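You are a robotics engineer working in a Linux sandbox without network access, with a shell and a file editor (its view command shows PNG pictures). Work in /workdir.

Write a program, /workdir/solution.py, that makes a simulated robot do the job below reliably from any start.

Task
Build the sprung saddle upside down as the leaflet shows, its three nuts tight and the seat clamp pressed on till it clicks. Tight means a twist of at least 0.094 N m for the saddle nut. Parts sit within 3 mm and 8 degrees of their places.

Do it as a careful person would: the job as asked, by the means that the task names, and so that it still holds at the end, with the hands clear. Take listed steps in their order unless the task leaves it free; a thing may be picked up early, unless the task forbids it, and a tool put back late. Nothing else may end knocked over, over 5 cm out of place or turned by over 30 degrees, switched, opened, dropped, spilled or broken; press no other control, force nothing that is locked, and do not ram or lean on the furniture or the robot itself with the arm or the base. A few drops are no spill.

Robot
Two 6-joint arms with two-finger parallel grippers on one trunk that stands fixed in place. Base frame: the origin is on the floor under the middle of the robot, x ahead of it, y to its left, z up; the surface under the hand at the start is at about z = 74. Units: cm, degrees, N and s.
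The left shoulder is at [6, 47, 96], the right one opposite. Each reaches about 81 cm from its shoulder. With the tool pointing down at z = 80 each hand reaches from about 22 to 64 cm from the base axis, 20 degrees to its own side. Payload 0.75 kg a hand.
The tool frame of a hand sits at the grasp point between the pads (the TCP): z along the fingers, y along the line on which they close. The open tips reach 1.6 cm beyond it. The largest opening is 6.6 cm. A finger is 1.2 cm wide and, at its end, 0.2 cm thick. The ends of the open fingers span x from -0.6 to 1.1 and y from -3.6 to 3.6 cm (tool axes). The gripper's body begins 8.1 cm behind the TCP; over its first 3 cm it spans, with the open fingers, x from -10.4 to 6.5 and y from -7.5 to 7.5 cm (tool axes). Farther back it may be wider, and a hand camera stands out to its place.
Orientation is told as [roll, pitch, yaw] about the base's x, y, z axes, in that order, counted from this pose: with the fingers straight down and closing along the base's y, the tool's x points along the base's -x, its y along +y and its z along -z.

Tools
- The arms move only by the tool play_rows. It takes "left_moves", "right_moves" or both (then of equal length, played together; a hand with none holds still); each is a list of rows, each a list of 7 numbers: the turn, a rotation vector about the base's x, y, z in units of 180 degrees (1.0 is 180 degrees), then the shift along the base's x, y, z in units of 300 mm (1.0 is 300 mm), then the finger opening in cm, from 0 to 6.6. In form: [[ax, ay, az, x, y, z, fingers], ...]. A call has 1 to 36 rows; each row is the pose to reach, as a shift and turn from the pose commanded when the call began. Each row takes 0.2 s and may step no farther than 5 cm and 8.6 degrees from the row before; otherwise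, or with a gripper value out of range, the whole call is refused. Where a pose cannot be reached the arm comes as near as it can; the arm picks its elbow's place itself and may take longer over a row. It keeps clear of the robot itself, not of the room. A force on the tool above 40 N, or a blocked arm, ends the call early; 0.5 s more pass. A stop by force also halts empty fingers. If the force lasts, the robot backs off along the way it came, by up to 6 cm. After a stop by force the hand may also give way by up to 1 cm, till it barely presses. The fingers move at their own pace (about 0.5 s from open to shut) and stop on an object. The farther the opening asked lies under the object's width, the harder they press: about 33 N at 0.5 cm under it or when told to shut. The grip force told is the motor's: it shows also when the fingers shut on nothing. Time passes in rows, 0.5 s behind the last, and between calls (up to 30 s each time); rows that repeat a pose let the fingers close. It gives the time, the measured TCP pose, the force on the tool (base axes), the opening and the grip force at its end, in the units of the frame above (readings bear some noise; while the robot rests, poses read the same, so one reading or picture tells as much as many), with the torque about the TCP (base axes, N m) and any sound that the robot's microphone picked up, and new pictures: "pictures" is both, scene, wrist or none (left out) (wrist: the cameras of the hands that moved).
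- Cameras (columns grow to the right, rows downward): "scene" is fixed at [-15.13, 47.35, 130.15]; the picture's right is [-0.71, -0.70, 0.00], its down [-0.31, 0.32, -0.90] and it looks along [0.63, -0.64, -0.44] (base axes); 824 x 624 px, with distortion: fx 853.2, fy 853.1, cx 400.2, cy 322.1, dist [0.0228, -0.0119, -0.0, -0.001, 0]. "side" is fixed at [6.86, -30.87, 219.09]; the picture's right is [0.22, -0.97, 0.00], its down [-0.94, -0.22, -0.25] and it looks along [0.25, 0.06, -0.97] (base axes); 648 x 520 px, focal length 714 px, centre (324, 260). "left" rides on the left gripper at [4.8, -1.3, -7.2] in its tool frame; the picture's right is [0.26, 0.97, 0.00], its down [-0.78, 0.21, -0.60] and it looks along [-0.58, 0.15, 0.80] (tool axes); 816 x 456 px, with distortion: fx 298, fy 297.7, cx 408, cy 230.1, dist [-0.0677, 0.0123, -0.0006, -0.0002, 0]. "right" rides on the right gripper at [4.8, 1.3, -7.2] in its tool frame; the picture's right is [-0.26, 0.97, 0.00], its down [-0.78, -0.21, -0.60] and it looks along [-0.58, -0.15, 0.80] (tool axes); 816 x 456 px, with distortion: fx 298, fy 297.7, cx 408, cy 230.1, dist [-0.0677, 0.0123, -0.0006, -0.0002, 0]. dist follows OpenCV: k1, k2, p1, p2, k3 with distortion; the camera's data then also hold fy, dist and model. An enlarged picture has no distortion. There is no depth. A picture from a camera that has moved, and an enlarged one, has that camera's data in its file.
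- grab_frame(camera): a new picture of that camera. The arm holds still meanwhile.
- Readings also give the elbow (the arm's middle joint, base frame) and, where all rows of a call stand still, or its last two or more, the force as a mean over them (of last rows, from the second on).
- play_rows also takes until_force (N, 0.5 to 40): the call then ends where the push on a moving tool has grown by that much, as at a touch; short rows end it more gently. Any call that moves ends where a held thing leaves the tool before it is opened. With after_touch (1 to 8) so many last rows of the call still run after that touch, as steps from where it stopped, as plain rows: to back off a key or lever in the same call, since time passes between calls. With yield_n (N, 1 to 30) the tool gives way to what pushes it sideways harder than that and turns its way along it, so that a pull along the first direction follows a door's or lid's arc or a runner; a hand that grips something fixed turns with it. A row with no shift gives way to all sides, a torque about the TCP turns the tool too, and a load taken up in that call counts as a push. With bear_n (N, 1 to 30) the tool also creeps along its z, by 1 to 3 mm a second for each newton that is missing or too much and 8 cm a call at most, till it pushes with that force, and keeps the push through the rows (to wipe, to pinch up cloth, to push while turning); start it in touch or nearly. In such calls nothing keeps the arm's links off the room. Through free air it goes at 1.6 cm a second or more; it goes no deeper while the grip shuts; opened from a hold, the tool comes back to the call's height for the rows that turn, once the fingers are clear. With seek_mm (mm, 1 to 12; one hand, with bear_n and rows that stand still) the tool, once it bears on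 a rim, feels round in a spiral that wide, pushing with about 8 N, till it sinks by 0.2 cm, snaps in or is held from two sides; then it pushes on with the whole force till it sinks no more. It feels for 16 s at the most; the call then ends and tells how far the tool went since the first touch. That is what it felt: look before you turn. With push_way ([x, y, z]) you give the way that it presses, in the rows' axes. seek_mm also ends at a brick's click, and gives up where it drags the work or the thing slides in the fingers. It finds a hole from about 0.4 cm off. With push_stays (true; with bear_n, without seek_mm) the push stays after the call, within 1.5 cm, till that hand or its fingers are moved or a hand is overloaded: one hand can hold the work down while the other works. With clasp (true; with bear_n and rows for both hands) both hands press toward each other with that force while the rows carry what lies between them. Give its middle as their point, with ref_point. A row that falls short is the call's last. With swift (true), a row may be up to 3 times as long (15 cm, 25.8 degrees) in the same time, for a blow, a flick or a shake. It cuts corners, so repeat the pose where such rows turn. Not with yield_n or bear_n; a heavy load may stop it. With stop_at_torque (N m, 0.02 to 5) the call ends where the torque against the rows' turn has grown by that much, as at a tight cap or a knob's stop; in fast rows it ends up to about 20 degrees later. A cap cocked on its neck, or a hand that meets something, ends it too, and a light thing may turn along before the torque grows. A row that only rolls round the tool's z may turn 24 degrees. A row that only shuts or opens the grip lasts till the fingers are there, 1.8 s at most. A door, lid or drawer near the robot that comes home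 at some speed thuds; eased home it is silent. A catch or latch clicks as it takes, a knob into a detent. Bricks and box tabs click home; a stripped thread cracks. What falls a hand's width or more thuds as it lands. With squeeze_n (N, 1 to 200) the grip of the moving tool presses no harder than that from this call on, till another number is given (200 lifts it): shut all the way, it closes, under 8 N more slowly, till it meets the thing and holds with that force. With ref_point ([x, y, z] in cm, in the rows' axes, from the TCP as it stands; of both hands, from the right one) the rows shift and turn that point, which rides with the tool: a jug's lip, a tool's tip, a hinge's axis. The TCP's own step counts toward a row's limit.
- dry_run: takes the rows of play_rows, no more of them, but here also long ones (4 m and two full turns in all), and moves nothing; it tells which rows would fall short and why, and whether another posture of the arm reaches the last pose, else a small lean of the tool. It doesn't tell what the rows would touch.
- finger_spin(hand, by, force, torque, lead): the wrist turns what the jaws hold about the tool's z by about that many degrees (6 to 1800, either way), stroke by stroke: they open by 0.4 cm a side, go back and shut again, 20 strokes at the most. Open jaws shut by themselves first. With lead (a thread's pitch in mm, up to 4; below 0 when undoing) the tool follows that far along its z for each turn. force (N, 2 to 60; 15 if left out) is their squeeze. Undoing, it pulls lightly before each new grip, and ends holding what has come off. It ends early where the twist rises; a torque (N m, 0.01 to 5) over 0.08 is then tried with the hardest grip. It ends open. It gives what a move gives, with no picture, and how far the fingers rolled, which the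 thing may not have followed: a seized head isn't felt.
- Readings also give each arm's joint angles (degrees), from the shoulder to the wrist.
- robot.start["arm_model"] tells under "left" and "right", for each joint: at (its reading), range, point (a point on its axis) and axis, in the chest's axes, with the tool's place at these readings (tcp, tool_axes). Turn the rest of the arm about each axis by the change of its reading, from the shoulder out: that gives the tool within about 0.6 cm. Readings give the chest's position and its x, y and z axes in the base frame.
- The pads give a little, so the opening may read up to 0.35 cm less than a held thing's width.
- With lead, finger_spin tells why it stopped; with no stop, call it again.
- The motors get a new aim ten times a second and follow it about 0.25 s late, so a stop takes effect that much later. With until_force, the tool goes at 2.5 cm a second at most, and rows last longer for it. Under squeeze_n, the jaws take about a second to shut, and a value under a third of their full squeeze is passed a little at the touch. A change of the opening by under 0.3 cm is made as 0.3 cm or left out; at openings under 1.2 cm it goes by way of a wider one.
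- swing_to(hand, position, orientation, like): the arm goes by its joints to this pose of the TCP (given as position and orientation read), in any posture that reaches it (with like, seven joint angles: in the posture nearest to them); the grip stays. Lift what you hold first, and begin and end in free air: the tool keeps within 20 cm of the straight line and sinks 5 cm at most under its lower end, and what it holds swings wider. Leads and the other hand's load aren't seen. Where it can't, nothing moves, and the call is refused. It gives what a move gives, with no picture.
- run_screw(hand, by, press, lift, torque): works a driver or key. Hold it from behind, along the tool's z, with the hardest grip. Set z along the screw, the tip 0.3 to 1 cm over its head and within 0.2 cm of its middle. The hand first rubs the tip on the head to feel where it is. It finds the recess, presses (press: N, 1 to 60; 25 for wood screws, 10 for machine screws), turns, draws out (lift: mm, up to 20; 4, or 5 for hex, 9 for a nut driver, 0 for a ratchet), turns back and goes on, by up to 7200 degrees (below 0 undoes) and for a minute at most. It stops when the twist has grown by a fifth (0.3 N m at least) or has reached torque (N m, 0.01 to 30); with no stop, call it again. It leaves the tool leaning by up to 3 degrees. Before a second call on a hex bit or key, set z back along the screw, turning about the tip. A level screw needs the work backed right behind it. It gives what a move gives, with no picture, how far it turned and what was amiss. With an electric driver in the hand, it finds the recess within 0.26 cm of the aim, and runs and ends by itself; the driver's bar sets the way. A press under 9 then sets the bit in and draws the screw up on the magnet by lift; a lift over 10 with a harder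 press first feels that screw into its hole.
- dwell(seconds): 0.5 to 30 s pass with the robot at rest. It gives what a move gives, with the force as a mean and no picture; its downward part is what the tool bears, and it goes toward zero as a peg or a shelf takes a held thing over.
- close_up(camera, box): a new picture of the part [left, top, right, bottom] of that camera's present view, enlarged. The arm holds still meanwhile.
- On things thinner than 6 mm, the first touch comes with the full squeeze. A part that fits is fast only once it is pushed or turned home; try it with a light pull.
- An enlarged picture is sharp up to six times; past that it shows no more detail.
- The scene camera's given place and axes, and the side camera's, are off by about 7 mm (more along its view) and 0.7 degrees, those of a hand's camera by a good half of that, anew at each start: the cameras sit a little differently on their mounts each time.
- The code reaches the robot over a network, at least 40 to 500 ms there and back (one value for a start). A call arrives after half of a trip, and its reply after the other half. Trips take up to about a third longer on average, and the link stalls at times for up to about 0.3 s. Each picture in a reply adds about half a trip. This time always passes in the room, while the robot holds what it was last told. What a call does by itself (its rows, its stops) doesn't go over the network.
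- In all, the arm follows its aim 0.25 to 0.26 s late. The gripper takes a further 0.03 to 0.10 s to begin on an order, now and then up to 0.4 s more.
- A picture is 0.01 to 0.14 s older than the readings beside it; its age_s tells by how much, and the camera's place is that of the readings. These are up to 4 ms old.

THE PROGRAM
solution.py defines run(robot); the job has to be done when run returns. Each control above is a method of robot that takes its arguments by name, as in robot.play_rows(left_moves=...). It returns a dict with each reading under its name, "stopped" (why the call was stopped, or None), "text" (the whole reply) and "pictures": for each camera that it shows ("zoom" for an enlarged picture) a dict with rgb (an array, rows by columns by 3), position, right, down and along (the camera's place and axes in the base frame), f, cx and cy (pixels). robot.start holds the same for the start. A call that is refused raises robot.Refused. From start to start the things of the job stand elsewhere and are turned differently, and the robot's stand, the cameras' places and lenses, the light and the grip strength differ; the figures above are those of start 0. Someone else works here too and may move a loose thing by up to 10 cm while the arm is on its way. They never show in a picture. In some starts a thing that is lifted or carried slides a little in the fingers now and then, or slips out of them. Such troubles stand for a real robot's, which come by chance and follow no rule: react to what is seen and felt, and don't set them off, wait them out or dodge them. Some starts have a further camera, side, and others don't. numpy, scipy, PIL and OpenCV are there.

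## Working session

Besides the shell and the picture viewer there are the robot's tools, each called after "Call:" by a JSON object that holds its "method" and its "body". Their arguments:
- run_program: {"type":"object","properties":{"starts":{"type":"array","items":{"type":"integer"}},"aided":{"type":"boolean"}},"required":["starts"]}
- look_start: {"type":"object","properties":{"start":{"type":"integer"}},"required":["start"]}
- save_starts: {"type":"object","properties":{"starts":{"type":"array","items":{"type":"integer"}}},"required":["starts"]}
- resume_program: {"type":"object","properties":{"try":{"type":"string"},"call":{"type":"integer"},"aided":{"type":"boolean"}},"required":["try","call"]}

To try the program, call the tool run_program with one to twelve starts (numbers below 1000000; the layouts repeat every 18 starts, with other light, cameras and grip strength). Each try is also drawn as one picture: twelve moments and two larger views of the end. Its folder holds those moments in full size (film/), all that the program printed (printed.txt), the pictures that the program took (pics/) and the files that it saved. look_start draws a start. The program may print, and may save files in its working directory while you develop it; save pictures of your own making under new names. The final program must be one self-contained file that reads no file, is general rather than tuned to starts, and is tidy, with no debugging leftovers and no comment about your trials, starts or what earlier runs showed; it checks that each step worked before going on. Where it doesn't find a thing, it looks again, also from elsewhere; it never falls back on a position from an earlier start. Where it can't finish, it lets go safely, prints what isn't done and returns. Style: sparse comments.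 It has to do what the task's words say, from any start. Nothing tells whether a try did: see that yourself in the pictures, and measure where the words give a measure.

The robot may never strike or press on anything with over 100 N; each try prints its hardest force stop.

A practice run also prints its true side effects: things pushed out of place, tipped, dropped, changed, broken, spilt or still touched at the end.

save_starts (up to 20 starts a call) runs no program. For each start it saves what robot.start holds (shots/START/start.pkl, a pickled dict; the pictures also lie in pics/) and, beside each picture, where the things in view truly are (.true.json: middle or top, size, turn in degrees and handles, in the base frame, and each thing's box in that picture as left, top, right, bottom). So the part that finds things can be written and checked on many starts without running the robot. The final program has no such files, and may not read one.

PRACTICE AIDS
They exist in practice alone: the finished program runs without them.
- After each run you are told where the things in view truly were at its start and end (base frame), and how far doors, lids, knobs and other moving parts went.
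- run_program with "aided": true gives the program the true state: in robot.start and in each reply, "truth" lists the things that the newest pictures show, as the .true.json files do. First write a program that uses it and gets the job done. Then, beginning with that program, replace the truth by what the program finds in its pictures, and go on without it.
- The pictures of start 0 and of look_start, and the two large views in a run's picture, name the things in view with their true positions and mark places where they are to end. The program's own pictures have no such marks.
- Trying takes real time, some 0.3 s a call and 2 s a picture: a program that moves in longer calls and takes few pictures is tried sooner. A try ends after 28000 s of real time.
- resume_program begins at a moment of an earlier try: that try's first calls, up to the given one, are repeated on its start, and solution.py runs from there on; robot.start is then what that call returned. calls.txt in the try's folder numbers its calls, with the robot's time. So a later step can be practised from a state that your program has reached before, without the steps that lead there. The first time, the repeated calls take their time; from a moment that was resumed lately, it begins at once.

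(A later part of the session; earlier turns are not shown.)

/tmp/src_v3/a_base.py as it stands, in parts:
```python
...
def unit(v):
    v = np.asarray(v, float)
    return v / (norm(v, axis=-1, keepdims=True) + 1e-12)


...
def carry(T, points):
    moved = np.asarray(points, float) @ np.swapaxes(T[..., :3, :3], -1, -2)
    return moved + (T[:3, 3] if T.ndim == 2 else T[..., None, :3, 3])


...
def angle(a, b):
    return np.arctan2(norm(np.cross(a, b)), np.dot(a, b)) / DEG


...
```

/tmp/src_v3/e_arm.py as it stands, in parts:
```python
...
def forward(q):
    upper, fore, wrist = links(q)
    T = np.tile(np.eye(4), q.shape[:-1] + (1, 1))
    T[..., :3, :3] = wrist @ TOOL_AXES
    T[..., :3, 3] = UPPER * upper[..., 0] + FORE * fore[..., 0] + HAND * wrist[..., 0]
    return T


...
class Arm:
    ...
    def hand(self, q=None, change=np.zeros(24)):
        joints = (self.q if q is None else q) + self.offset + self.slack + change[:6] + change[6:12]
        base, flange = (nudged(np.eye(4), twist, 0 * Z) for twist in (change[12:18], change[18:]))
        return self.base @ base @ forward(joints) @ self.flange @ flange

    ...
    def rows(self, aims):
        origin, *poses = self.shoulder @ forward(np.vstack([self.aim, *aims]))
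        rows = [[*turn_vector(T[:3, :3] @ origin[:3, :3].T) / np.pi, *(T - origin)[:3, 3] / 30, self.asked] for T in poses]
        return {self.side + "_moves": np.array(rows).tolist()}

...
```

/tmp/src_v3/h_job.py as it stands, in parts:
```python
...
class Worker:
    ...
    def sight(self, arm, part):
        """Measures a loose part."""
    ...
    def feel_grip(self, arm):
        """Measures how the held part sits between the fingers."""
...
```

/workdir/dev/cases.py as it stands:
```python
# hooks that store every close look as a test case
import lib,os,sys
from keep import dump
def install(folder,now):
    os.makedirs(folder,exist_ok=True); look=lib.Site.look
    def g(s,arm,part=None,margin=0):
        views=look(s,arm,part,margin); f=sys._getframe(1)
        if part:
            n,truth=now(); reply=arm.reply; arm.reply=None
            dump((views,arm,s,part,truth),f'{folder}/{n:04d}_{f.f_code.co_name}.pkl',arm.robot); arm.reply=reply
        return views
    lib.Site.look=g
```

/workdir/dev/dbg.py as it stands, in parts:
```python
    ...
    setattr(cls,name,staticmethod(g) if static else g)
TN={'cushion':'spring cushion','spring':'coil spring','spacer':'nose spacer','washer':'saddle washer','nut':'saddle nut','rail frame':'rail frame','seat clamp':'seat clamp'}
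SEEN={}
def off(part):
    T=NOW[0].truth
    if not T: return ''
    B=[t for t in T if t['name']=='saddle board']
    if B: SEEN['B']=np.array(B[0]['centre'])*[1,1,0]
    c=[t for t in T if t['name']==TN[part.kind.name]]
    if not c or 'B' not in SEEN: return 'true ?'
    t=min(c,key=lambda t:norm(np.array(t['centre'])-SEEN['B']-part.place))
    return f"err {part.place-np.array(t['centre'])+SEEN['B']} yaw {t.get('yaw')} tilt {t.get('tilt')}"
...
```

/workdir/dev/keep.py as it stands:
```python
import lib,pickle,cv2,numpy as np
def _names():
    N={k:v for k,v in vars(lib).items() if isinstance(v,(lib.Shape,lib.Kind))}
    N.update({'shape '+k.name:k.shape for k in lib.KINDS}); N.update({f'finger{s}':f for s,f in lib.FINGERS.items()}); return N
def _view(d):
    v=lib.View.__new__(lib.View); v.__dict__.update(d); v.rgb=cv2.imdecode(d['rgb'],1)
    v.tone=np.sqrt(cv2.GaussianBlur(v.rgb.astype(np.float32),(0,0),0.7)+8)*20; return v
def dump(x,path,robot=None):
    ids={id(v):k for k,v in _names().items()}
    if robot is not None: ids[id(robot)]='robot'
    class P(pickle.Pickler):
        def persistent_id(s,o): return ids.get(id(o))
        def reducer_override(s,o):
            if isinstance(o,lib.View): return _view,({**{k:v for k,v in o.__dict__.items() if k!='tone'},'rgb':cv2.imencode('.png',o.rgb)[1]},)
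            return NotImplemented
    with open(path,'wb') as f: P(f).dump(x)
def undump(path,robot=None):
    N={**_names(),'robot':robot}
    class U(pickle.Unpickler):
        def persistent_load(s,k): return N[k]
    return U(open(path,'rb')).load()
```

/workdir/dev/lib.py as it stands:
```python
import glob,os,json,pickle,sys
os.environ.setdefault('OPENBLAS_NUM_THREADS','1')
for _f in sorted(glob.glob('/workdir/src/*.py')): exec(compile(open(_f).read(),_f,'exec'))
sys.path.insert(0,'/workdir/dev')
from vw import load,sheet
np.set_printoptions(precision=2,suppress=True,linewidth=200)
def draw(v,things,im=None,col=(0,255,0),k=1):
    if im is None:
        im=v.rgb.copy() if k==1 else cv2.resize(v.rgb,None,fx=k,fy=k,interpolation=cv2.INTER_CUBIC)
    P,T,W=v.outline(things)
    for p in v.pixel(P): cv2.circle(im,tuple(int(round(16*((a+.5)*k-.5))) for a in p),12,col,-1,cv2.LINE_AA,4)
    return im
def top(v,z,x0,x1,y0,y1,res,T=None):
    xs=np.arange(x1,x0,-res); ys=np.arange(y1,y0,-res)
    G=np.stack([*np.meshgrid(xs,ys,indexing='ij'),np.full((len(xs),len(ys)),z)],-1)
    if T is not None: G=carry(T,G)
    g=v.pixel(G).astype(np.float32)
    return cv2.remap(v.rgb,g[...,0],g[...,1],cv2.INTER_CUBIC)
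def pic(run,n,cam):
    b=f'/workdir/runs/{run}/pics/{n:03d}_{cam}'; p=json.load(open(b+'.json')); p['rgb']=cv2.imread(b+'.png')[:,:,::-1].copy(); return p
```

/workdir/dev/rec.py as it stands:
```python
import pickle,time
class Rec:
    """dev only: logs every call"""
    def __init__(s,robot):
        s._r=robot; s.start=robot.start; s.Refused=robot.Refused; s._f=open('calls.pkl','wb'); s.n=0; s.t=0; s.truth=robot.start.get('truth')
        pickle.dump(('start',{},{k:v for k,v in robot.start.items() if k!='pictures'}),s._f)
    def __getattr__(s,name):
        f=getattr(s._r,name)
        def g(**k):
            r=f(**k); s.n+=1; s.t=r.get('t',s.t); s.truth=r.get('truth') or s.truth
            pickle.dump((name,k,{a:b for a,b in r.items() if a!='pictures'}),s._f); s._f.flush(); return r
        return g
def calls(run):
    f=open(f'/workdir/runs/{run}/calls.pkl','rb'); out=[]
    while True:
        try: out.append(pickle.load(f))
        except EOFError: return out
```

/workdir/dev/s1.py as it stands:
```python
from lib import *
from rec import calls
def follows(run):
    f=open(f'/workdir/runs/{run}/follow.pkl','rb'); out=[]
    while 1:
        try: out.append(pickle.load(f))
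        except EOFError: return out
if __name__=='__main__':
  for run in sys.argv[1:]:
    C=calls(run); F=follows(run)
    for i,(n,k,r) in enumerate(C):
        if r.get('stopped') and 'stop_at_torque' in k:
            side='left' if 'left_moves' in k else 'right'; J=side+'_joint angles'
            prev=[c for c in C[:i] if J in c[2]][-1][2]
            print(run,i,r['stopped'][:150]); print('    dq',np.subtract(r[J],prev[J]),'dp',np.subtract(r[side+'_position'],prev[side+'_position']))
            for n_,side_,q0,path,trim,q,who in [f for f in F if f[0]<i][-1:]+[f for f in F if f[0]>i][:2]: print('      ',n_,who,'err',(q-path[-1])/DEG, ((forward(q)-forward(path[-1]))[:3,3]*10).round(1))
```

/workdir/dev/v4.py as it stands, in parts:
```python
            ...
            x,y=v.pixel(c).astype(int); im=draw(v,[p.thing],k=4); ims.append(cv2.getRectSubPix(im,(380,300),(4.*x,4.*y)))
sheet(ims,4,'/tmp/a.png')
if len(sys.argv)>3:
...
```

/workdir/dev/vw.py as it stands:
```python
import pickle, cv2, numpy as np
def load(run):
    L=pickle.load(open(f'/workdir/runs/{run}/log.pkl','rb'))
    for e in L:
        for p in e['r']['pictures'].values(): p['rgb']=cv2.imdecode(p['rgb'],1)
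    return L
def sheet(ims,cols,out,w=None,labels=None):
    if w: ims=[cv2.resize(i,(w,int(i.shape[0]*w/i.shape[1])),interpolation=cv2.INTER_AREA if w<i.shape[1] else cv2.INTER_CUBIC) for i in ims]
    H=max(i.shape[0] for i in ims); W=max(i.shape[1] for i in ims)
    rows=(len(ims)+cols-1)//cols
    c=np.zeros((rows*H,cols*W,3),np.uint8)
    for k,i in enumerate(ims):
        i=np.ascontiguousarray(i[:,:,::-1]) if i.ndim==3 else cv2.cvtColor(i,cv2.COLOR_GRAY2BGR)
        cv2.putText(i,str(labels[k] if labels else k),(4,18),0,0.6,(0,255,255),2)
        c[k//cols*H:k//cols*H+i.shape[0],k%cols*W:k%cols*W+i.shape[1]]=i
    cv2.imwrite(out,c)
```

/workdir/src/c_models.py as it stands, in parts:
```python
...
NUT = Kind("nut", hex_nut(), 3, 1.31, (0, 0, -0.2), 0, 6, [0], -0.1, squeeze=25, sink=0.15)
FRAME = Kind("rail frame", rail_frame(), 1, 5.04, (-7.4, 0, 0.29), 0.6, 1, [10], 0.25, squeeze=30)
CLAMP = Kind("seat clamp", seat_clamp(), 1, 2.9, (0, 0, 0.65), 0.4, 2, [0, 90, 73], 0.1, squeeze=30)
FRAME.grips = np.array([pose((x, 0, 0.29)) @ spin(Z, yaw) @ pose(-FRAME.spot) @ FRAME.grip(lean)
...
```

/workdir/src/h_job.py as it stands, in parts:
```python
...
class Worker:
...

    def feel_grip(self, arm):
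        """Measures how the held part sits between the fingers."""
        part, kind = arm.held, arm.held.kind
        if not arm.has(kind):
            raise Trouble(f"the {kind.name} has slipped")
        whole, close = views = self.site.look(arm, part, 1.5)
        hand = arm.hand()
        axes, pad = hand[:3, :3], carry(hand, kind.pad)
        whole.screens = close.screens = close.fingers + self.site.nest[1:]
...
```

```bash
cd /workdir/dev; sed -i 's/reply=arm.reply; arm.reply=None/reply=arm.reply; arm.reply=None/' cases.py; cat > e1.py <<'E'
# python e1.py what kind [runs] : close fits against the truth
from lib import *
import lib,time
from keep import undump
TN={'cushion':'spring cushion','spring':'coil spring','spacer':'nose spacer','washer':'saddle washer','nut':'saddle nut','rail frame':'rail frame','seat clamp':'seat clamp'}
def board(f):
    run=f.split('/')[-2] if '/data/' in f else f.split('/')[-3]
    n=int(run.split('start')[1])%18
    from aid import truth
    return np.array([t for t in truth(n) if t['name']=='saddle board'][0]['centre'])*[1,1,0]
def case(f):
    views,arm,site,part,truth=undump(f); site.look=lambda *a:views
    w=Job.__new__(Job); w.site=site; w.working=arm; return views,arm,site,part,truth,w
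def error(f,part,truth):
    B=[t for t in truth if t['name']=='saddle board']; B=np.array(B[0]['centre'])*[1,1,0] if B else board(f)
    c=[t for t in truth if t['name']==TN[part.kind.name]]
    if not c: return np.full(3,np.nan),np.nan
    t=min(c,key=lambda t:norm(np.array(t['centre'])-B-part.place)); a=angle(part.T[:3,2],Z)
    tt=t.get('tilt') or 0
    return part.place-np.array(t['centre'])+B, min(a,180-a)-min(tt,180-tt)
def files(what): return sorted(glob.glob(f'/workdir/data/*/*_{what}.pkl')+glob.glob(f'/workdir/runs/*/cases/*_{what}.pkl'))
if __name__=='__main__':
    what=sys.argv[1]; want=sys.argv[2] if len(sys.argv)>2 else ''; pat=sys.argv[3] if len(sys.argv)>3 else ''; rows={}; ims=[]
    for f in files(what):
        if pat not in f: continue
        views,arm,site,part,truth,w=case(f)
        if want not in part.kind.name: continue
        t=time.process_time(); score=0
        try:
            if what=='sight': score=w.sight(arm,part)
            elif what=='feel_grip': w.feel_grip(arm); score=w.score
        except Trouble as e: print(f[14:],e)
        t=time.process_time()-t; e,dt=error(f,part,truth)
        rows.setdefault(part.kind.name,[]).append([score,norm(e[:2]),e[2],dt,t])
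        if norm(e[:2])>.22 or abs(e[2])>.2 or abs(dt)>4.5 or score<.45:
            print(f[14:],part.kind.name,round(score,2),e,round(dt,1)); im=draw(views[1],[part.thing]); cv2.putText(im,f[18:-14]+f' {score:.2f}',(5,25),0,.8,(255,255,0),2); ims.append(im)
    for k,r in rows.items():
        r=np.array(r); print(k,len(r),'score',np.percentile(r[:,0],[0,10,50]),'xy',np.nanpercentile(r[:,1],[50,90,100]),'z',np.nanpercentile(r[:,2],[0,10,50,90,100]),'tilt',np.nanpercentile(abs(r[:,3]),[50,90,100]),'cpu',r[:,4].mean().round(2))
    if ims: sheet(ims[:20],4,'/tmp/a.png',w=400)
E
(python e1.py sight > /tmp/o1.txt; cp /tmp/a.png /tmp/a1.png) & sleep 1; python e1.py feel_grip > /tmp/o2.txt; wait; cat /tmp/o1.txt /tmp/o2.txt
```

```text
021_start0/0171_sight.pkl spring 0.5 [ 0.11  0.22 -0.06] 0.2
021_start0/0333_sight.pkl nut 0.44 [-0.12  0.05  0.11] 10.4
021_start4/0333_sight.pkl nut 0.56 [-0.05  0.05  0.14] 5.6
021_start4/0454_sight.pkl nut 0.42 [-0.12  0.05  0.08] 11.3
021_start4/0645_sight.pkl nut 0.42 [-0.03  0.01  0.11] 9.3
021_start4/0802_sight.pkl the seat clamp is not where it was
021_start4/0802_sight.pkl seat clamp 0 [22.98 19.14 -0.22] -0.4
021_start5/0179_sight.pkl spring 0.42 [ 0.04 -0.    0.09] -0.0
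021_start5/0387_sight.pkl the nut is not where it was
021_start5/0387_sight.pkl nut 0 [-0.04  0.07  0.1 ] 8.3
021_start5/0403_sight.pkl nut 0.46 [-0.1   0.04  0.06] 8.7
021_start5/0525_sight.pkl nut 0.44 [-0.1   0.04  0.1 ] 9.9
021_start5/0688_sight.pkl nut 0.58 [-0.09  0.03 -0.01] 11.9
021_start7/0100_sight.pkl the cushion is not where it was
021_start7/0100_sight.pkl cushion 0 [8.83 0.48 0.06] 0.2
021_start7/0496_sight.pkl washer 0.44 [-0.01  0.11 -0.04] 0.0
021_start7/0530_sight.pkl nut 0.34 [-0.04  0.01  0.11] 11.2
cushion 25 score [0.   0.51 0.58] xy [0.07 0.11 8.85] z [-0.1  -0.08 -0.04  0.01  0.06] tilt [0.13 0.23 0.24] cpu 0.03
spring 18 score [0.42 0.56 0.68] xy [0.09 0.14 0.24] z [-0.11 -0.1  -0.04  0.04  0.09] tilt [0.18 0.34 0.46] cpu 0.05
spacer 9 score [0.57 0.57 0.62] xy [0.05 0.08 0.08] z [-0.04 -0.01  0.04  0.08  0.1 ] tilt [0.09 0.28 0.3 ] cpu 0.02
rail frame 5 score [0.66 0.69 0.75] xy [0.07 0.07 0.08] z [0.05 0.08 0.12 0.14 0.14] tilt [0.41 0.74 0.8 ] cpu 0.05
washer 12 score [0.44 0.49 0.56] xy [0.05 0.08 0.11] z [-0.09 -0.06  0.05  0.09  0.12] tilt [0.06 0.1  3.78] cpu 0.05
nut 9 score [0.   0.27 0.44] xy [0.1  0.13 0.13] z [-0.01  0.04  0.1   0.12  0.14] tilt [ 9.93 11.43 11.92] cpu 0.16
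seat clamp 6 score [0.   0.29 0.61] xy [ 0.07 15.   29.9 ] z [-0.22 -0.14 -0.03 -0.    0.01] tilt [0.19 0.31 0.4 ] cpu 0.08
021_start1/0107_feel_grip.pkl cushion 0.7 [ 0.   -0.08 -0.17] -5.0
021_start1/0176_feel_grip.pkl it cannot be seen how the spring sits in the fingers
021_start1/0176_feel_grip.pkl spring 0 [ 0.16 -0.01  0.14] -0.5
021_start1/0180_feel_grip.pkl it cannot be seen how the spring sits in the fingers
021_start1/0180_feel_grip.pkl spring 0 [-0.01  0.01  0.13] -0.9
021_start1/0184_feel_grip.pkl it cannot be seen how the spring sits in the fingers
021_start1/0184_feel_grip.pkl spring 0 [0.02 0.01 0.09] -0.5
021_start1/0190_feel_grip.pkl it cannot be seen how the spring sits in the fingers
021_start1/0190_feel_grip.pkl spring 0 [0.08 0.04 0.1 ] -0.6
021_start1/0194_feel_grip.pkl it cannot be seen how the spring sits in the fingers
021_start1/0194_feel_grip.pkl spring 0 [-0.    0.03  0.05] -0.6
021_start1/0198_feel_grip.pkl it cannot be seen how the spring sits in the fingers
021_start1/0198_feel_grip.pkl spring 0 [-0.01 -0.06  0.1 ] -0.4
021_start1/0202_feel_grip.pkl it cannot be seen how the spring sits in the fingers
021_start1/0202_feel_grip.pkl spring 0 [-0.01  0.01  0.02] 0.9
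021_start1/0208_feel_grip.pkl it cannot be seen how the spring sits in the fingers
021_start1/0208_feel_grip.pkl spring 0 [0.04 0.02 0.11] -0.6
021_start1/0212_feel_grip.pkl it cannot be seen how the spring sits in the fingers
021_start1/0212_feel_grip.pkl spring 0 [-0.07 -0.06  0.05] -0.5
021_start1/0216_feel_grip.pkl it cannot be seen how the spring sits in the fingers
021_start1/0216_feel_grip.pkl spring 0 [-0.05 -0.04  0.04] 0.9
021_start1/0220_feel_grip.pkl it cannot be seen how the spring sits in the fingers
021_start1/0220_feel_grip.pkl spring 0 [-0.05 -0.    0.09] 0.7
021_start1/0226_feel_grip.pkl it cannot be seen how the spring sits in the fingers
021_start1/0226_feel_grip.pkl spring 0 [-0.   -0.01  0.1 ] -0.7
021_start1/0230_feel_grip.pkl it cannot be seen how the spring sits in the fingers
021_start1/0230_feel_grip.pkl spring 0 [0.02 0.05 0.06] -0.1
021_start1/0236_feel_grip.pkl it cannot be seen how the spring sits in the fingers
021_start1/0236_feel_grip.pkl spring 0 [-0.03 -0.05  0.09] -0.8
021_start1/0242_feel_grip.pkl it cannot be seen how the spring sits in the fingers
021_start1/0242_feel_grip.pkl spring 0 [-0.08 -0.03  0.09] -0.7
021_start3/0082_feel_grip.pkl cushion 0.66 [ 0.07  0.09 -0.21] 1.7
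021_start3/0096_feel_grip.pkl cushion 0.73 [ 0.01  0.09 -0.05] 4.5
021_start3/0100_feel_grip.pkl cushion 0.74 [ 0.02  0.03 -0.09] 5.1
021_start3/0312_feel_grip.pkl spacer 0.45 [-0.05  0.07  0.02] -0.6
021_start4/0104_feel_grip.pkl cushion 0.55 [ 0.15 -0.16 -0.05] -0.1
021_start4/0279_feel_grip.pkl washer 0.59 [-0.17  0.07  0.23] 0.1
021_start5/0053_feel_grip.pkl cushion 0.65 [ 0.12  0.04 -0.22] 1.8
021_start5/0116_feel_grip.pkl cushion 0.65 [ 0.07  0.09 -0.21] -0.6
021_start5/0700_feel_grip.pkl nut 0.57 [-0.16  0.04 -0.28] 12.6
021_start5/0704_feel_grip.pkl nut 0.48 [ 0.04  0.12 -0.34] -12.1
021_start5/0708_feel_grip.pkl nut 0.48 [ 0.04  0.12 -0.36] -12.3
021_start5/0725_feel_grip.pkl nut 0.64 [-0.03  0.11  0.09] -5.7
021_start5/0728_feel_grip.pkl nut 0.65 [-0.05  0.06  0.05] -4.9
021_start7/0124_feel_grip.pkl cushion 0.66 [ 0.03 -0.22 -0.01] -0.3
021_start7/0128_feel_grip.pkl cushion 0.73 [ 0.24 -0.13  0.01] 0.4
021_start7/0508_feel_grip.pkl washer 0.42 [0.02 0.11 0.03] 0.4
cushion 79 score [0.55 0.59 0.65] xy [0.13 0.2  0.27] z [-0.22 -0.17 -0.07 -0.01  0.05] tilt [0.6  3.59 5.06] cpu 0.15
spring 65 score [0.   0.   0.63] xy [0.06 0.15 0.19] z [-0.12 -0.06  0.03  0.09  0.14] tilt [0.36 0.75 0.91] cpu 0.27
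spacer 24 score [0.45 0.5  0.69] xy [0.06 0.14 0.18] z [-0.09 -0.06  0.01  0.1   0.18] tilt [0.72 1.95 2.93] cpu 0.18
rail frame 20 score [0.64 0.68 0.69] xy [0.04 0.08 0.09] z [0.07 0.07 0.1  0.12 0.14] tilt [0.3  0.67 0.77] cpu 0.13
washer 36 score [0.42 0.5  0.62] xy [0.07 0.1  0.18] z [-0.08 -0.01  0.05  0.12  0.23] tilt [0.26 0.63 0.84] cpu 0.24
nut 40 score [0.48 0.56 0.68] xy [0.07 0.11 0.17] z [-0.36  0.02  0.06  0.1   0.11] tilt [ 0.37  4.99 12.63] cpu 0.11
seat clamp 7 score [0.57 0.58 0.6 ] xy [0.06 0.1  0.13] z [-0.11 -0.09 -0.08 -0.01  0.03] tilt [0.75 1.06 1.13] cpu 0.22
```

```bash
cd /workdir/dev; cat > e2.py <<'E'
from e1 import *
rows={}
for f in files('feel_grip'):
    views,arm,site,part,truth,w=case(f)
    try: w.feel_grip(arm)
    except Trouble: continue
    e,dt=error(f,part,truth)
    if abs(dt)>4.5 or not np.isfinite(e[0]): continue
    ray=part.place-views[0].eye; H=arm.hand()[:3,:3]; d=norm(ray); ray/=d; side=unit(H[:,1]-ray*(ray@H[:,1]))
    rows.setdefault((part.kind.name,f.split('/')[-2][4:],arm.side),[]).append([e@ray/d*100,e@side*10,e@np.cross(ray,side)*10,carry(arm.grip,part.kind.middle)[1]*10,angle(H[:,2],-Z)*np.sign(H[2,0]),arm.opening])
for k in sorted(rows): r=np.array(rows[k]); print(k,len(r),r.mean(0),r.std(0)[:3])
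E
python e2.py
```

```text
('cushion', 'start0', 'left') 2 [  1.64  -0.03   0.23   0.4  -25.35   3.78] [0.18 0.16 0.68]
('cushion', 'start0', 'right') 8 [  1.43   0.19   0.09  -0.3  -11.16   3.83] [0.54 0.36 0.15]
('cushion', 'start1', 'left') 3 [ 1.35  0.92  0.48  0.27 33.41  3.78] [0.18 0.14 0.71]
('cushion', 'start1', 'right') 4 [  1.43  -0.03   0.39  -0.34 -12.03   3.81] [0.43 0.19 0.23]
('cushion', 'start3', 'left') 6 [  1.24   0.38   0.22   0.51 -16.06   3.82] [0.48 0.46 0.28]
('cushion', 'start3', 'right') 10 [ 1.24  0.32  0.05 -0.22 10.65  3.82] [0.52 0.32 0.33]
('cushion', 'start4', 'left') 4 [  1.38   0.2    0.64   0.4  -35.18   3.77] [0.56 0.28 0.24]
('cushion', 'start4', 'right') 4 [  1.9    0.35   0.    -0.38 -10.62   3.81] [0.47 0.14 0.24]
('cushion', 'start5', 'left') 2 [  1.75   0.37  -0.01   0.41 -11.11   3.8 ] [0.05 0.13 0.26]
('cushion', 'start5', 'right') 8 [  2.03   0.42  -0.05  -0.28 -10.92   3.83] [0.33 0.3  0.34]
('cushion', 'start7', 'left') 21 [  1.67   0.26   0.66   0.41 -33.05   3.83] [0.43 0.37 0.33]
('cushion', 'start7', 'right') 4 [  1.4   -0.01   0.55  -0.26 -24.89   3.79] [0.09 0.26 0.11]
('nut', 'start0', 'right') 4 [-0.61  0.35  0.28  0.04 -2.02  1.24] [0.17 0.31 0.07]
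('nut', 'start4', 'right') 16 [ -0.82   0.22   0.07   0.05 -15.36   1.22] [0.4  0.31 0.29]
('nut', 'start5', 'right') 11 [-0.69  0.39  0.48  0.15  5.66  1.22] [0.44 0.29 0.17]
('nut', 'start7', 'right') 4 [ -0.36   0.4    0.17   0.04 -15.64   1.23] [0.05 0.19 0.21]
('rail frame', 'start0', 'right') 4 [-0.99 -0.03  0.   -0.1   2.11  5.04] [0.26 0.12 0.22]
('rail frame', 'start3', 'right') 4 [-1.12 -0.19 -0.11 -0.33  1.9   5.04] [0.22 0.28 0.14]
('rail frame', 'start4', 'right') 4 [-1.03 -0.45 -0.05 -0.1   3.45  5.03] [0.16 0.24 0.22]
('rail frame', 'start5', 'right') 4 [-0.86  0.1   0.12 -0.12  2.23  5.05] [0.26 0.37 0.26]
('rail frame', 'start7', 'right') 4 [-0.96 -0.01  0.33  0.08  1.83  5.04] [0.31 0.15 0.26]
('seat clamp', 'start5', 'right') 7 [ 0.62 -0.34  0.13 -0.15  2.34  2.83] [0.41 0.27 0.54]
('spacer', 'start0', 'right') 4 [ 0.36  0.28  0.07 -0.08  0.13  1.9 ] [0.33 0.28 0.12]
('spacer', 'start3', 'left') 6 [ -0.8   -0.03   0.62   0.09 -15.32   1.88] [1.21 0.61 0.34]
('spacer', 'start4', 'left') 4 [-0.12  0.16  0.08  0.2  21.91  1.89] [0.29 0.35 0.36]
('spacer', 'start5', 'right') 6 [ 0.02  0.51  0.4  -0.06 15.26  1.86] [0.59 0.44 0.2 ]
('spacer', 'start7', 'right') 4 [-0.02  0.41  0.14 -0.04  0.11  1.88] [0.33 0.16 0.08]
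('spring', 'start0', 'right') 8 [ -0.06   0.18   0.56  -0.09 -29.88   3.47] [0.55 0.31 0.25]
('spring', 'start1', 'right') 4 [  0.46  -0.14   0.19  -0.2  -12.14   3.48] [0.45 0.2  0.49]
('spring', 'start3', 'left') 6 [  0.52   0.35   0.91   0.27 -20.05   3.49] [0.54 0.33 0.21]
('spring', 'start3', 'right') 4 [  0.62   0.35   0.38  -0.3  -11.77   3.47] [0.47 0.29 0.13]
('spring', 'start4', 'left') 4 [ 0.51  0.33 -0.33  0.19 34.37  3.47] [0.3  0.13 0.2 ]
('spring', 'start4', 'right') 4 [  0.1    0.08   0.43  -0.06 -35.22   3.49] [0.83 0.17 0.42]
('spring', 'start5', 'left') 2 [-0.22  0.14 -0.04  0.01  0.58  3.45] [0.02 0.54 0.09]
('spring', 'start5', 'right') 8 [  0.52   0.36   0.33  -0.1  -18.29   3.45] [0.66 0.25 0.34]
('spring', 'start7', 'left') 6 [  0.47   0.23   0.61   0.26 -27.21   3.46] [0.62 0.34 0.11]
('spring', 'start7', 'right') 4 [  0.5    0.14   0.62  -0.17 -11.91   3.51] [0.36 0.33 0.17]
('washer', 'start0', 'right') 8 [ -0.66   0.03   0.31   0.   -25.21   1.9 ] [0.54 0.23 0.35]
('washer', 'start3', 'left') 4 [-0.6   0.18  0.07  0.08 -4.78  1.89] [0.84 0.17 0.38]
('washer', 'start4', 'right') 8 [ -0.98   0.27   0.16   0.08 -19.29   1.89] [1.05 0.24 0.23]
('washer', 'start5', 'right') 8 [ -0.05   0.43   0.35   0.09 -18.15   1.9 ] [0.6  0.2  0.32]
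('washer', 'start7', 'left') 4 [  0.33   0.26   0.57   0.27 -35.43   1.88] [0.34 0.31 0.25]
('washer', 'start7', 'right') 4 [  0.41   0.48   0.59  -0.02 -35.13   1.91] [0.19 0.21 0.27]
```

```bash
cd /workdir/dev; cat > s3.py <<'E'
from s1 import *
rows=[]
for run in sys.argv[1:]:
    C=calls(run); stale={'left':False,'right':False}; S=[]
    for n,k,r in C:
        for s in stale:
            if r.get('stopped') and s+'_moves' in k: stale[s]=True
            if n=='swing_to' and k['hand']==s: stale[s]=False
        S.append(dict(stale))
    for n,side,q0,path,trim,q,who in follows(run):
        if S[n][side] or who not in('glide','trim_wrist'): continue
        step=path[-1]-q0; way=np.sign(step); tr=np.where(way<0,trim[0],trim[1])
        rows.append([int(run.split('start')[1])*2+(side=='left'),who=='trim_wrist',*(path[-1]/DEG),*(step/DEG),*((q-path[-1])/DEG),*(tr/DEG),*((forward(q)-forward(path[-1]))[:3,3]*10)])
A=np.array(rows); G=A[A[:,1]==0]; goal,step,err,tr,xyz=G[:,2:8],G[:,8:14],G[:,14:20],G[:,20:26],G[:,26:]
print(len(G))
for j in range(5):
    print('joint',j+1)
    for lo,hi in [(-99,-2),(-2,-.7),(-.7,-.3),(-.3,-.1),(-.1,-.04),(-.04,.04),(.04,.1),(.1,.3),(.3,.7),(.7,2),(2,99)]:
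        m=(step[:,j]>=lo)&(step[:,j]<hi)
        if m.sum()>5: print(f'   {lo:5} {hi:5} n {m.sum():4} err {np.median(err[m,j]):6.2f} sd {1.48*np.median(abs(err[m,j]-np.median(err[m,j]))):.2f}  trim {tr[m,j].mean():.2f} slope {np.polyfit(tr[m,j],err[m,j].clip(-1,1),1)[0]:.2f}')
big=norm(step[:,1:3],axis=1)>1
for lo,hi in[(0,40),(40,50),(50,60),(60,80),(80,180)]:
    m=(goal[:,2]>lo)&(goal[:,2]<=hi); W=A[(A[:,1]==1)&(A[:,4]>lo)&(A[:,4]<=hi)]
    print(lo,hi,'big',(m&big).sum(),xyz[m&big].std(0),'small',(m&~big).sum(),xyz[m&~big].std(0),'wrist',len(W),W[:,26:].std(0))
E
python s3.py 021_start{0,1,3,4,5,7}
```

```text
766
joint 1
    -0.7  -0.3 n   11 err  -0.00 sd 0.07  trim 0.01 slope -0.20
    -0.3  -0.1 n   45 err  -0.01 sd 0.06  trim 0.00 slope 0.27
    -0.1 -0.04 n   87 err   0.00 sd 0.07  trim 0.00 slope 0.22
   -0.04  0.04 n  427 err   0.00 sd 0.02  trim -0.00 slope 0.05
    0.04   0.1 n   96 err   0.03 sd 0.06  trim 0.00 slope 0.11
     0.1   0.3 n   70 err   0.00 sd 0.05  trim -0.01 slope -0.04
     0.3   0.7 n   14 err  -0.02 sd 0.09  trim 0.01 slope -0.49
     0.7     2 n   11 err  -0.01 sd 0.07  trim -0.02 slope -0.54
joint 2
     -99    -2 n  112 err  -0.09 sd 0.18  trim -0.01 slope 1.35
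      -2  -0.7 n   38 err  -0.08 sd 0.18  trim -0.03 slope 1.13
    -0.7  -0.3 n   52 err   0.00 sd 0.26  trim -0.00 slope 1.06
    -0.3  -0.1 n   61 err  -0.04 sd 0.23  trim -0.01 slope -0.69
    -0.1 -0.04 n   19 err   0.01 sd 0.12  trim 0.00 slope 0.09
   -0.04  0.04 n   40 err  -0.01 sd 0.04  trim -0.02 slope 0.03
    0.04   0.1 n   21 err   0.07 sd 0.12  trim -0.05 slope -0.03
     0.1   0.3 n   50 err   0.04 sd 0.12  trim -0.08 slope -0.01
     0.3   0.7 n   80 err   0.01 sd 0.19  trim -0.07 slope 0.60
     0.7     2 n  197 err   0.03 sd 0.15  trim -0.07 slope 0.40
       2    99 n   96 err  -0.03 sd 0.16  trim -0.07 slope 0.85
joint 3
     -99    -2 n   36 err  -0.03 sd 0.31  trim 0.03 slope 1.43
      -2  -0.7 n   99 err   0.03 sd 0.21  trim 0.06 slope -0.01
    -0.7  -0.3 n  101 err  -0.05 sd 0.17  trim 0.01 slope 0.60
    -0.3  -0.1 n   69 err  -0.07 sd 0.26  trim 0.03 slope 0.81
    -0.1 -0.04 n   36 err  -0.04 sd 0.09  trim 0.04 slope 0.29
   -0.04  0.04 n   18 err  -0.07 sd 0.14  trim -0.00 slope 0.65
    0.04   0.1 n   24 err   0.06 sd 0.15  trim -0.03 slope 0.67
     0.1   0.3 n   90 err   0.02 sd 0.21  trim -0.01 slope 0.79
     0.3   0.7 n  107 err   0.03 sd 0.17  trim 0.03 slope 0.92
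     0.7     2 n  149 err  -0.08 sd 0.24  trim -0.00 slope 0.42
       2    99 n   37 err  -0.17 sd 0.38  trim -0.02 slope -0.19
joint 4
     -99    -2 n   27 err   0.06 sd 0.17  trim -0.01 slope 0.57
      -2  -0.7 n   41 err   0.06 sd 0.16  trim -0.04 slope -0.31
    -0.7  -0.3 n   52 err  -0.07 sd 0.17  trim -0.04 slope 0.03
    -0.3  -0.1 n   99 err  -0.03 sd 0.12  trim -0.03 slope 0.57
    -0.1 -0.04 n   67 err   0.00 sd 0.11  trim -0.01 slope 0.29
   -0.04  0.04 n  156 err   0.04 sd 0.09  trim 0.01 slope 0.18
    0.04   0.1 n   64 err   0.05 sd 0.13  trim -0.02 slope 0.18
     0.1   0.3 n  104 err   0.04 sd 0.16  trim 0.01 slope 0.27
     0.3   0.7 n   67 err  -0.04 sd 0.16  trim 0.03 slope 0.24
     0.7     2 n   72 err  -0.00 sd 0.11  trim 0.02 slope 0.29
       2    99 n   17 err  -0.03 sd 0.18  trim 0.03 slope 0.43
joint 5
     -99    -2 n  162 err   0.02 sd 0.18  trim -0.02 slope 0.50
      -2  -0.7 n  183 err   0.01 sd 0.20  trim -0.01 slope 0.20
    -0.7  -0.3 n   63 err  -0.03 sd 0.19  trim -0.07 slope 0.60
    -0.3  -0.1 n   38 err  -0.09 sd 0.26  trim -0.04 slope 0.44
    -0.1 -0.04 n   14 err  -0.08 sd 0.19  trim -0.01 slope 1.20
   -0.04  0.04 n   12 err  -0.00 sd 0.31  trim -0.01 slope 0.89
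    0.04   0.1 n   13 err  -0.00 sd 0.23  trim 0.06 slope 0.34
     0.1   0.3 n   39 err  -0.05 sd 0.12  trim 0.01 slope 0.35
     0.3   0.7 n   41 err   0.05 sd 0.15  trim 0.03 slope 0.67
     0.7     2 n   64 err  -0.08 sd 0.16  trim 0.01 slope 0.27
       2    99 n  137 err  -0.03 sd 0.15  trim 0.00 slope 0.60
0 40 big 59 [0.66 0.7  3.45] small 65 [0.64 0.65 2.7 ] wrist 9 [0.26 0.33 1.64]
40 50 big 43 [0.55 0.59 2.1 ] small 37 [0.57 0.66 2.36] wrist 7 [0.24 0.35 0.54]
50 60 big 78 [0.5  0.71 1.54] small 23 [0.45 0.78 1.71] wrist 12 [0.31 0.34 0.34]
60 80 big 142 [0.71 0.66 1.45] small 58 [0.59 0.67 1.71] wrist 40 [0.47 0.53 0.29]
80 180 big 201 [0.6  0.58 1.16] small 60 [0.55 0.66 1.22] wrist 94 [0.5  0.48 0.2 ]
```

```bash
cd /workdir; ls; wc -l src/*.py; cat src/a_base.py src/b_shape.py
```

```text
data
dev
pics
runs
shots
solution.py
src
start0
   96 src/a_base.py
  117 src/b_shape.py
  219 src/c_models.py
  215 src/d_view.py
  277 src/e_arm.py
  290 src/f_site.py
  120 src/g_plan.py
  303 src/h_job.py
  226 src/i_steps.py
 1863 total
"""Builds the sprung saddle: both hand cameras locate everything by fitting shape models to edges."""
import functools
import itertools

import cv2
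import numpy as np
from scipy.interpolate import CubicSpline
from scipy.spatial import ConvexHull
from scipy.spatial.transform import Rotation

cv2.setNumThreads(1)
X, Y, Z = np.eye(3)
DEG = np.pi / 180
norm = np.linalg.norm


class Trouble(Exception):
    """A step did not work out."""


class Stopped(Trouble):
    """The robot ended a move early."""


def unit(v):
    v = np.asarray(v, float)
    return v / (norm(v, axis=-1, keepdims=True) + 1e-12)


def turn(vector):
    return Rotation.from_rotvec(vector).as_matrix()


def turn_vector(R):
    return Rotation.from_matrix(R).as_rotvec()


def pose(p=(0, 0, 0), R=None):
    T = np.eye(4)
    T[:3, 3] = p
    if R is not None:
        T[:3, :3] = R
    return T


def spin(axis, degrees):
    return pose(R=turn(np.asarray(axis, float) * degrees * DEG))


def inv(T):
    return pose(-T[:3, 3] @ T[:3, :3], T[:3, :3].T)


def carry(T, points):
    moved = np.asarray(points, float) @ np.swapaxes(T[..., :3, :3], -1, -2)
    return moved + (T[:3, 3] if T.ndim == 2 else T[..., None, :3, 3])


def shifted(T, by):
    return pose(by) @ T


def nudged(T, twist, pivot):
    """T turned by twist[:3] about the pivot and shifted by twist[3:]."""
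    R = turn(twist[:3])
    return pose(pivot - R @ pivot + twist[3:], R) @ T


def twist_between(A, B, pivot):
    D = B @ inv(A)
    return np.r_[turn_vector(D[:3, :3]), carry(D, pivot) - pivot]


def swing(a, b):
    """The shortest rotation that takes direction a to b."""
    return turn(unit(np.cross(a, b)) * np.arctan2(norm(np.cross(a, b)), np.dot(a, b)))


def angle(a, b):
    return np.arctan2(norm(np.cross(a, b)), np.dot(a, b)) / DEG


def rates(f, n, pivot):
    """The twists about the pivot that small changes of the n arguments of the pose f cause."""
    rest = f(np.zeros(n))
    return np.array([twist_between(rest, f(1e-5 * e), pivot) for e in np.eye(n)]).T / 1e-5


def stiffness(turn_sd, shift_sd, axes=np.eye(3)):
    """Information matrix of a pose that is known to so many degrees and centimetres along the axes."""
    both = np.kron(np.eye(2), axes)
    return both / np.r_[np.ones(3) * turn_sd * DEG, np.ones(3) * shift_sd] ** 2 @ both.T


def grid(xs, ys, zs):
    return np.array(list(itertools.product(xs, ys, zs)), float)


# ---------------------------------------------------------------- shapes

def spokes(axis, n):
    a = (np.arange(n)[:, None] + 0.5) * 2 * np.pi / n
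    u = unit(np.cross(axis, [0.37, 0.81, 0.45]))
    return np.cos(a) * u + np.sin(a) * np.cross(axis, u)


class Shape:
    """Rods and convex blocks that hide what is behind them, with the edges that a camera sees."""

    def __init__(self, step):
        self.step = step
        self.rods, self.blocks, self.hulls = [], [], []
        self.lines, self.flanks = np.zeros((0, 7)), np.zeros((0, 8))

    def line(self, points, weight=1.0, closed=False, step=None):
        points = np.asarray(points, float)
        if closed:
            points = np.vstack([points, points[:1]])
        way = np.r_[0, np.cumsum(norm(np.diff(points, axis=0), axis=1))]
        n = max(1, round(way[-1] / (step or self.step)))
        at = (np.arange(n) + 0.5) * way[-1] / n
        k = np.searchsorted(way, at) - 1
        along = unit(points[k + 1] - points[k])
        rows = np.c_[points[k] + along * (at - way[k])[:, None], along, np.full(n, weight)]
        self.lines = np.vstack([self.lines, rows])
        return self

    def ring(self, centre, axis, r, weight=1.0):
        out = spokes(axis, max(12, round(2 * np.pi * r / self.step)))
        self.lines = np.vstack([self.lines, np.c_[centre + r * out, np.cross(axis, out), np.full(len(out), weight)]])
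        return self

    def rod(self, a, b, r, hole=0.0, rims=(1.0, 1.0), flank=1.0):
        a, b = np.asarray(a, float), np.asarray(b, float)
        axis = unit(b - a)
        self.rods.append([*a, *axis, norm(b - a), r])
        self.hulls.append(np.vstack([end + r * spokes(axis, 12) for end in (a, b)]))
        for end, weight in zip((a, b), rims):
            if weight:
                self.ring(end, axis, r, weight)
            if hole:
                self.ring(end, axis, hole)
        if flank:
            n = max(1, round(norm(b - a) / self.step))
            middles = a + np.outer((np.arange(n) + 0.5) / n, b - a)
            self.flanks = np.vstack([self.flanks, np.c_[middles, np.tile([*axis, r, flank], (n, 1))]])
        return self

    def block(self, corners):
        self.blocks.append(np.unique(np.round(ConvexHull(corners).equations, 5), axis=0))
        self.hulls.append(np.asarray(corners, float))
        return self

    def prism(self, outline, by, weights=(1.0, 1.0, 1.0)):
        outline = np.asarray(outline, float)
        self.block(np.vstack([outline, outline + by]))
        for a, b in zip(outline, np.roll(outline, -1, 0)):
            for ends, weight in zip(((a, b), (a + by, b + by), (a, a + by)), weights):
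                if weight:
                    self.line(ends, weight)
        return self

    def box(self, low, high, weights=(1.0, 1.0, 1.0)):
        (x0, y0, z0), (x1, y1, z1) = low, high
        return self.prism([[x0, y0, z0], [x1, y0, z0], [x1, y1, z0], [x0, y1, z0]], Z * (z1 - z0), weights)

    @functools.cache
    def skin(self, gap):
        """Points about that far apart all over the shape."""
        points = np.vstack([np.linspace(a, b, int(norm(b - a) / gap) + 2)
                            for hull in self.hulls for a, b in itertools.combinations(hull[::1 + len(hull) // 24], 2)])
        return np.vstack([points[np.unique(np.round(points / gap), axis=0, return_index=True)[1]], self.hulls[0]])

    def edges(self, eye):
        """Rows of point, tangent and weight, with the flanks of rods as seen from the eye."""
        middle, axis, r, weight = np.split(self.flanks, [3, 6, 7], axis=1)
        out = eye - middle
        out -= axis * (out * axis).sum(1, keepdims=True)
        lean = np.minimum(r / (norm(out, axis=1, keepdims=True) + 1e-9), 1)
        out = unit(out)
        side = np.cross(axis, out) * np.sqrt(1 - lean ** 2)
        return np.vstack([self.lines] + [np.c_[middle + r * (out * lean + s * side), axis, weight] for s in (1, -1)])

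    def solids(self):
        """The rods as columns, and the blocks' planes, filled up to one number by repeating them."""
        most = max(map(len, self.blocks), default=1)
        planes = np.array([np.resize(block, (most, 4)) for block in self.blocks]).reshape(-1, most, 4)
        return np.split(np.reshape(self.rods, (-1, 8)), [3, 6, 7], axis=1), planes.transpose(1, 0, 2)

    def hides(self, points, eye, grow=-0.02):
        """Which points cannot be seen from the eye."""
        ((a, axis, length, r), planes), way = self.solids, eye - points
        hidden = np.zeros(len(points), bool)
        if self.rods:
            h, dh = axis @ points.T - (a * axis).sum(1, keepdims=True), nonzero(axis @ way.T)
            A = (way * way).sum(1) - dh * dh + 1e-9
            B = (points * way).sum(1) - a @ way.T - h * dh
            C = (points * points).sum(1) - 2 * a @ points.T + (a * a).sum(1, keepdims=True) - h * h - (r + grow) ** 2
            half = np.sqrt(np.maximum(B * B - A * C, 0))
            t0, t1 = (-grow - h) / dh, (length + grow - h) / dh
            enter = np.maximum(np.maximum((-B - half) / A, np.minimum(t0, t1)), 0)
            leave = np.minimum(np.minimum((-B + half) / A, np.maximum(t0, t1)), 1)
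            hidden |= (enter < leave).any(0)
        if self.blocks:
            rate = nonzero(planes[..., :3] @ way.T)
            t = (grow - planes[..., :3] @ points.T - planes[..., 3:]) / rate
            hidden |= (np.where(rate > 0, 0, t).max(0, initial=0) < np.where(rate > 0, t, 1).min(0, initial=1)).any(0)
        return hidden


def nonzero(values):
    return np.where(abs(values) < 1e-9, 1e-9, values)
```

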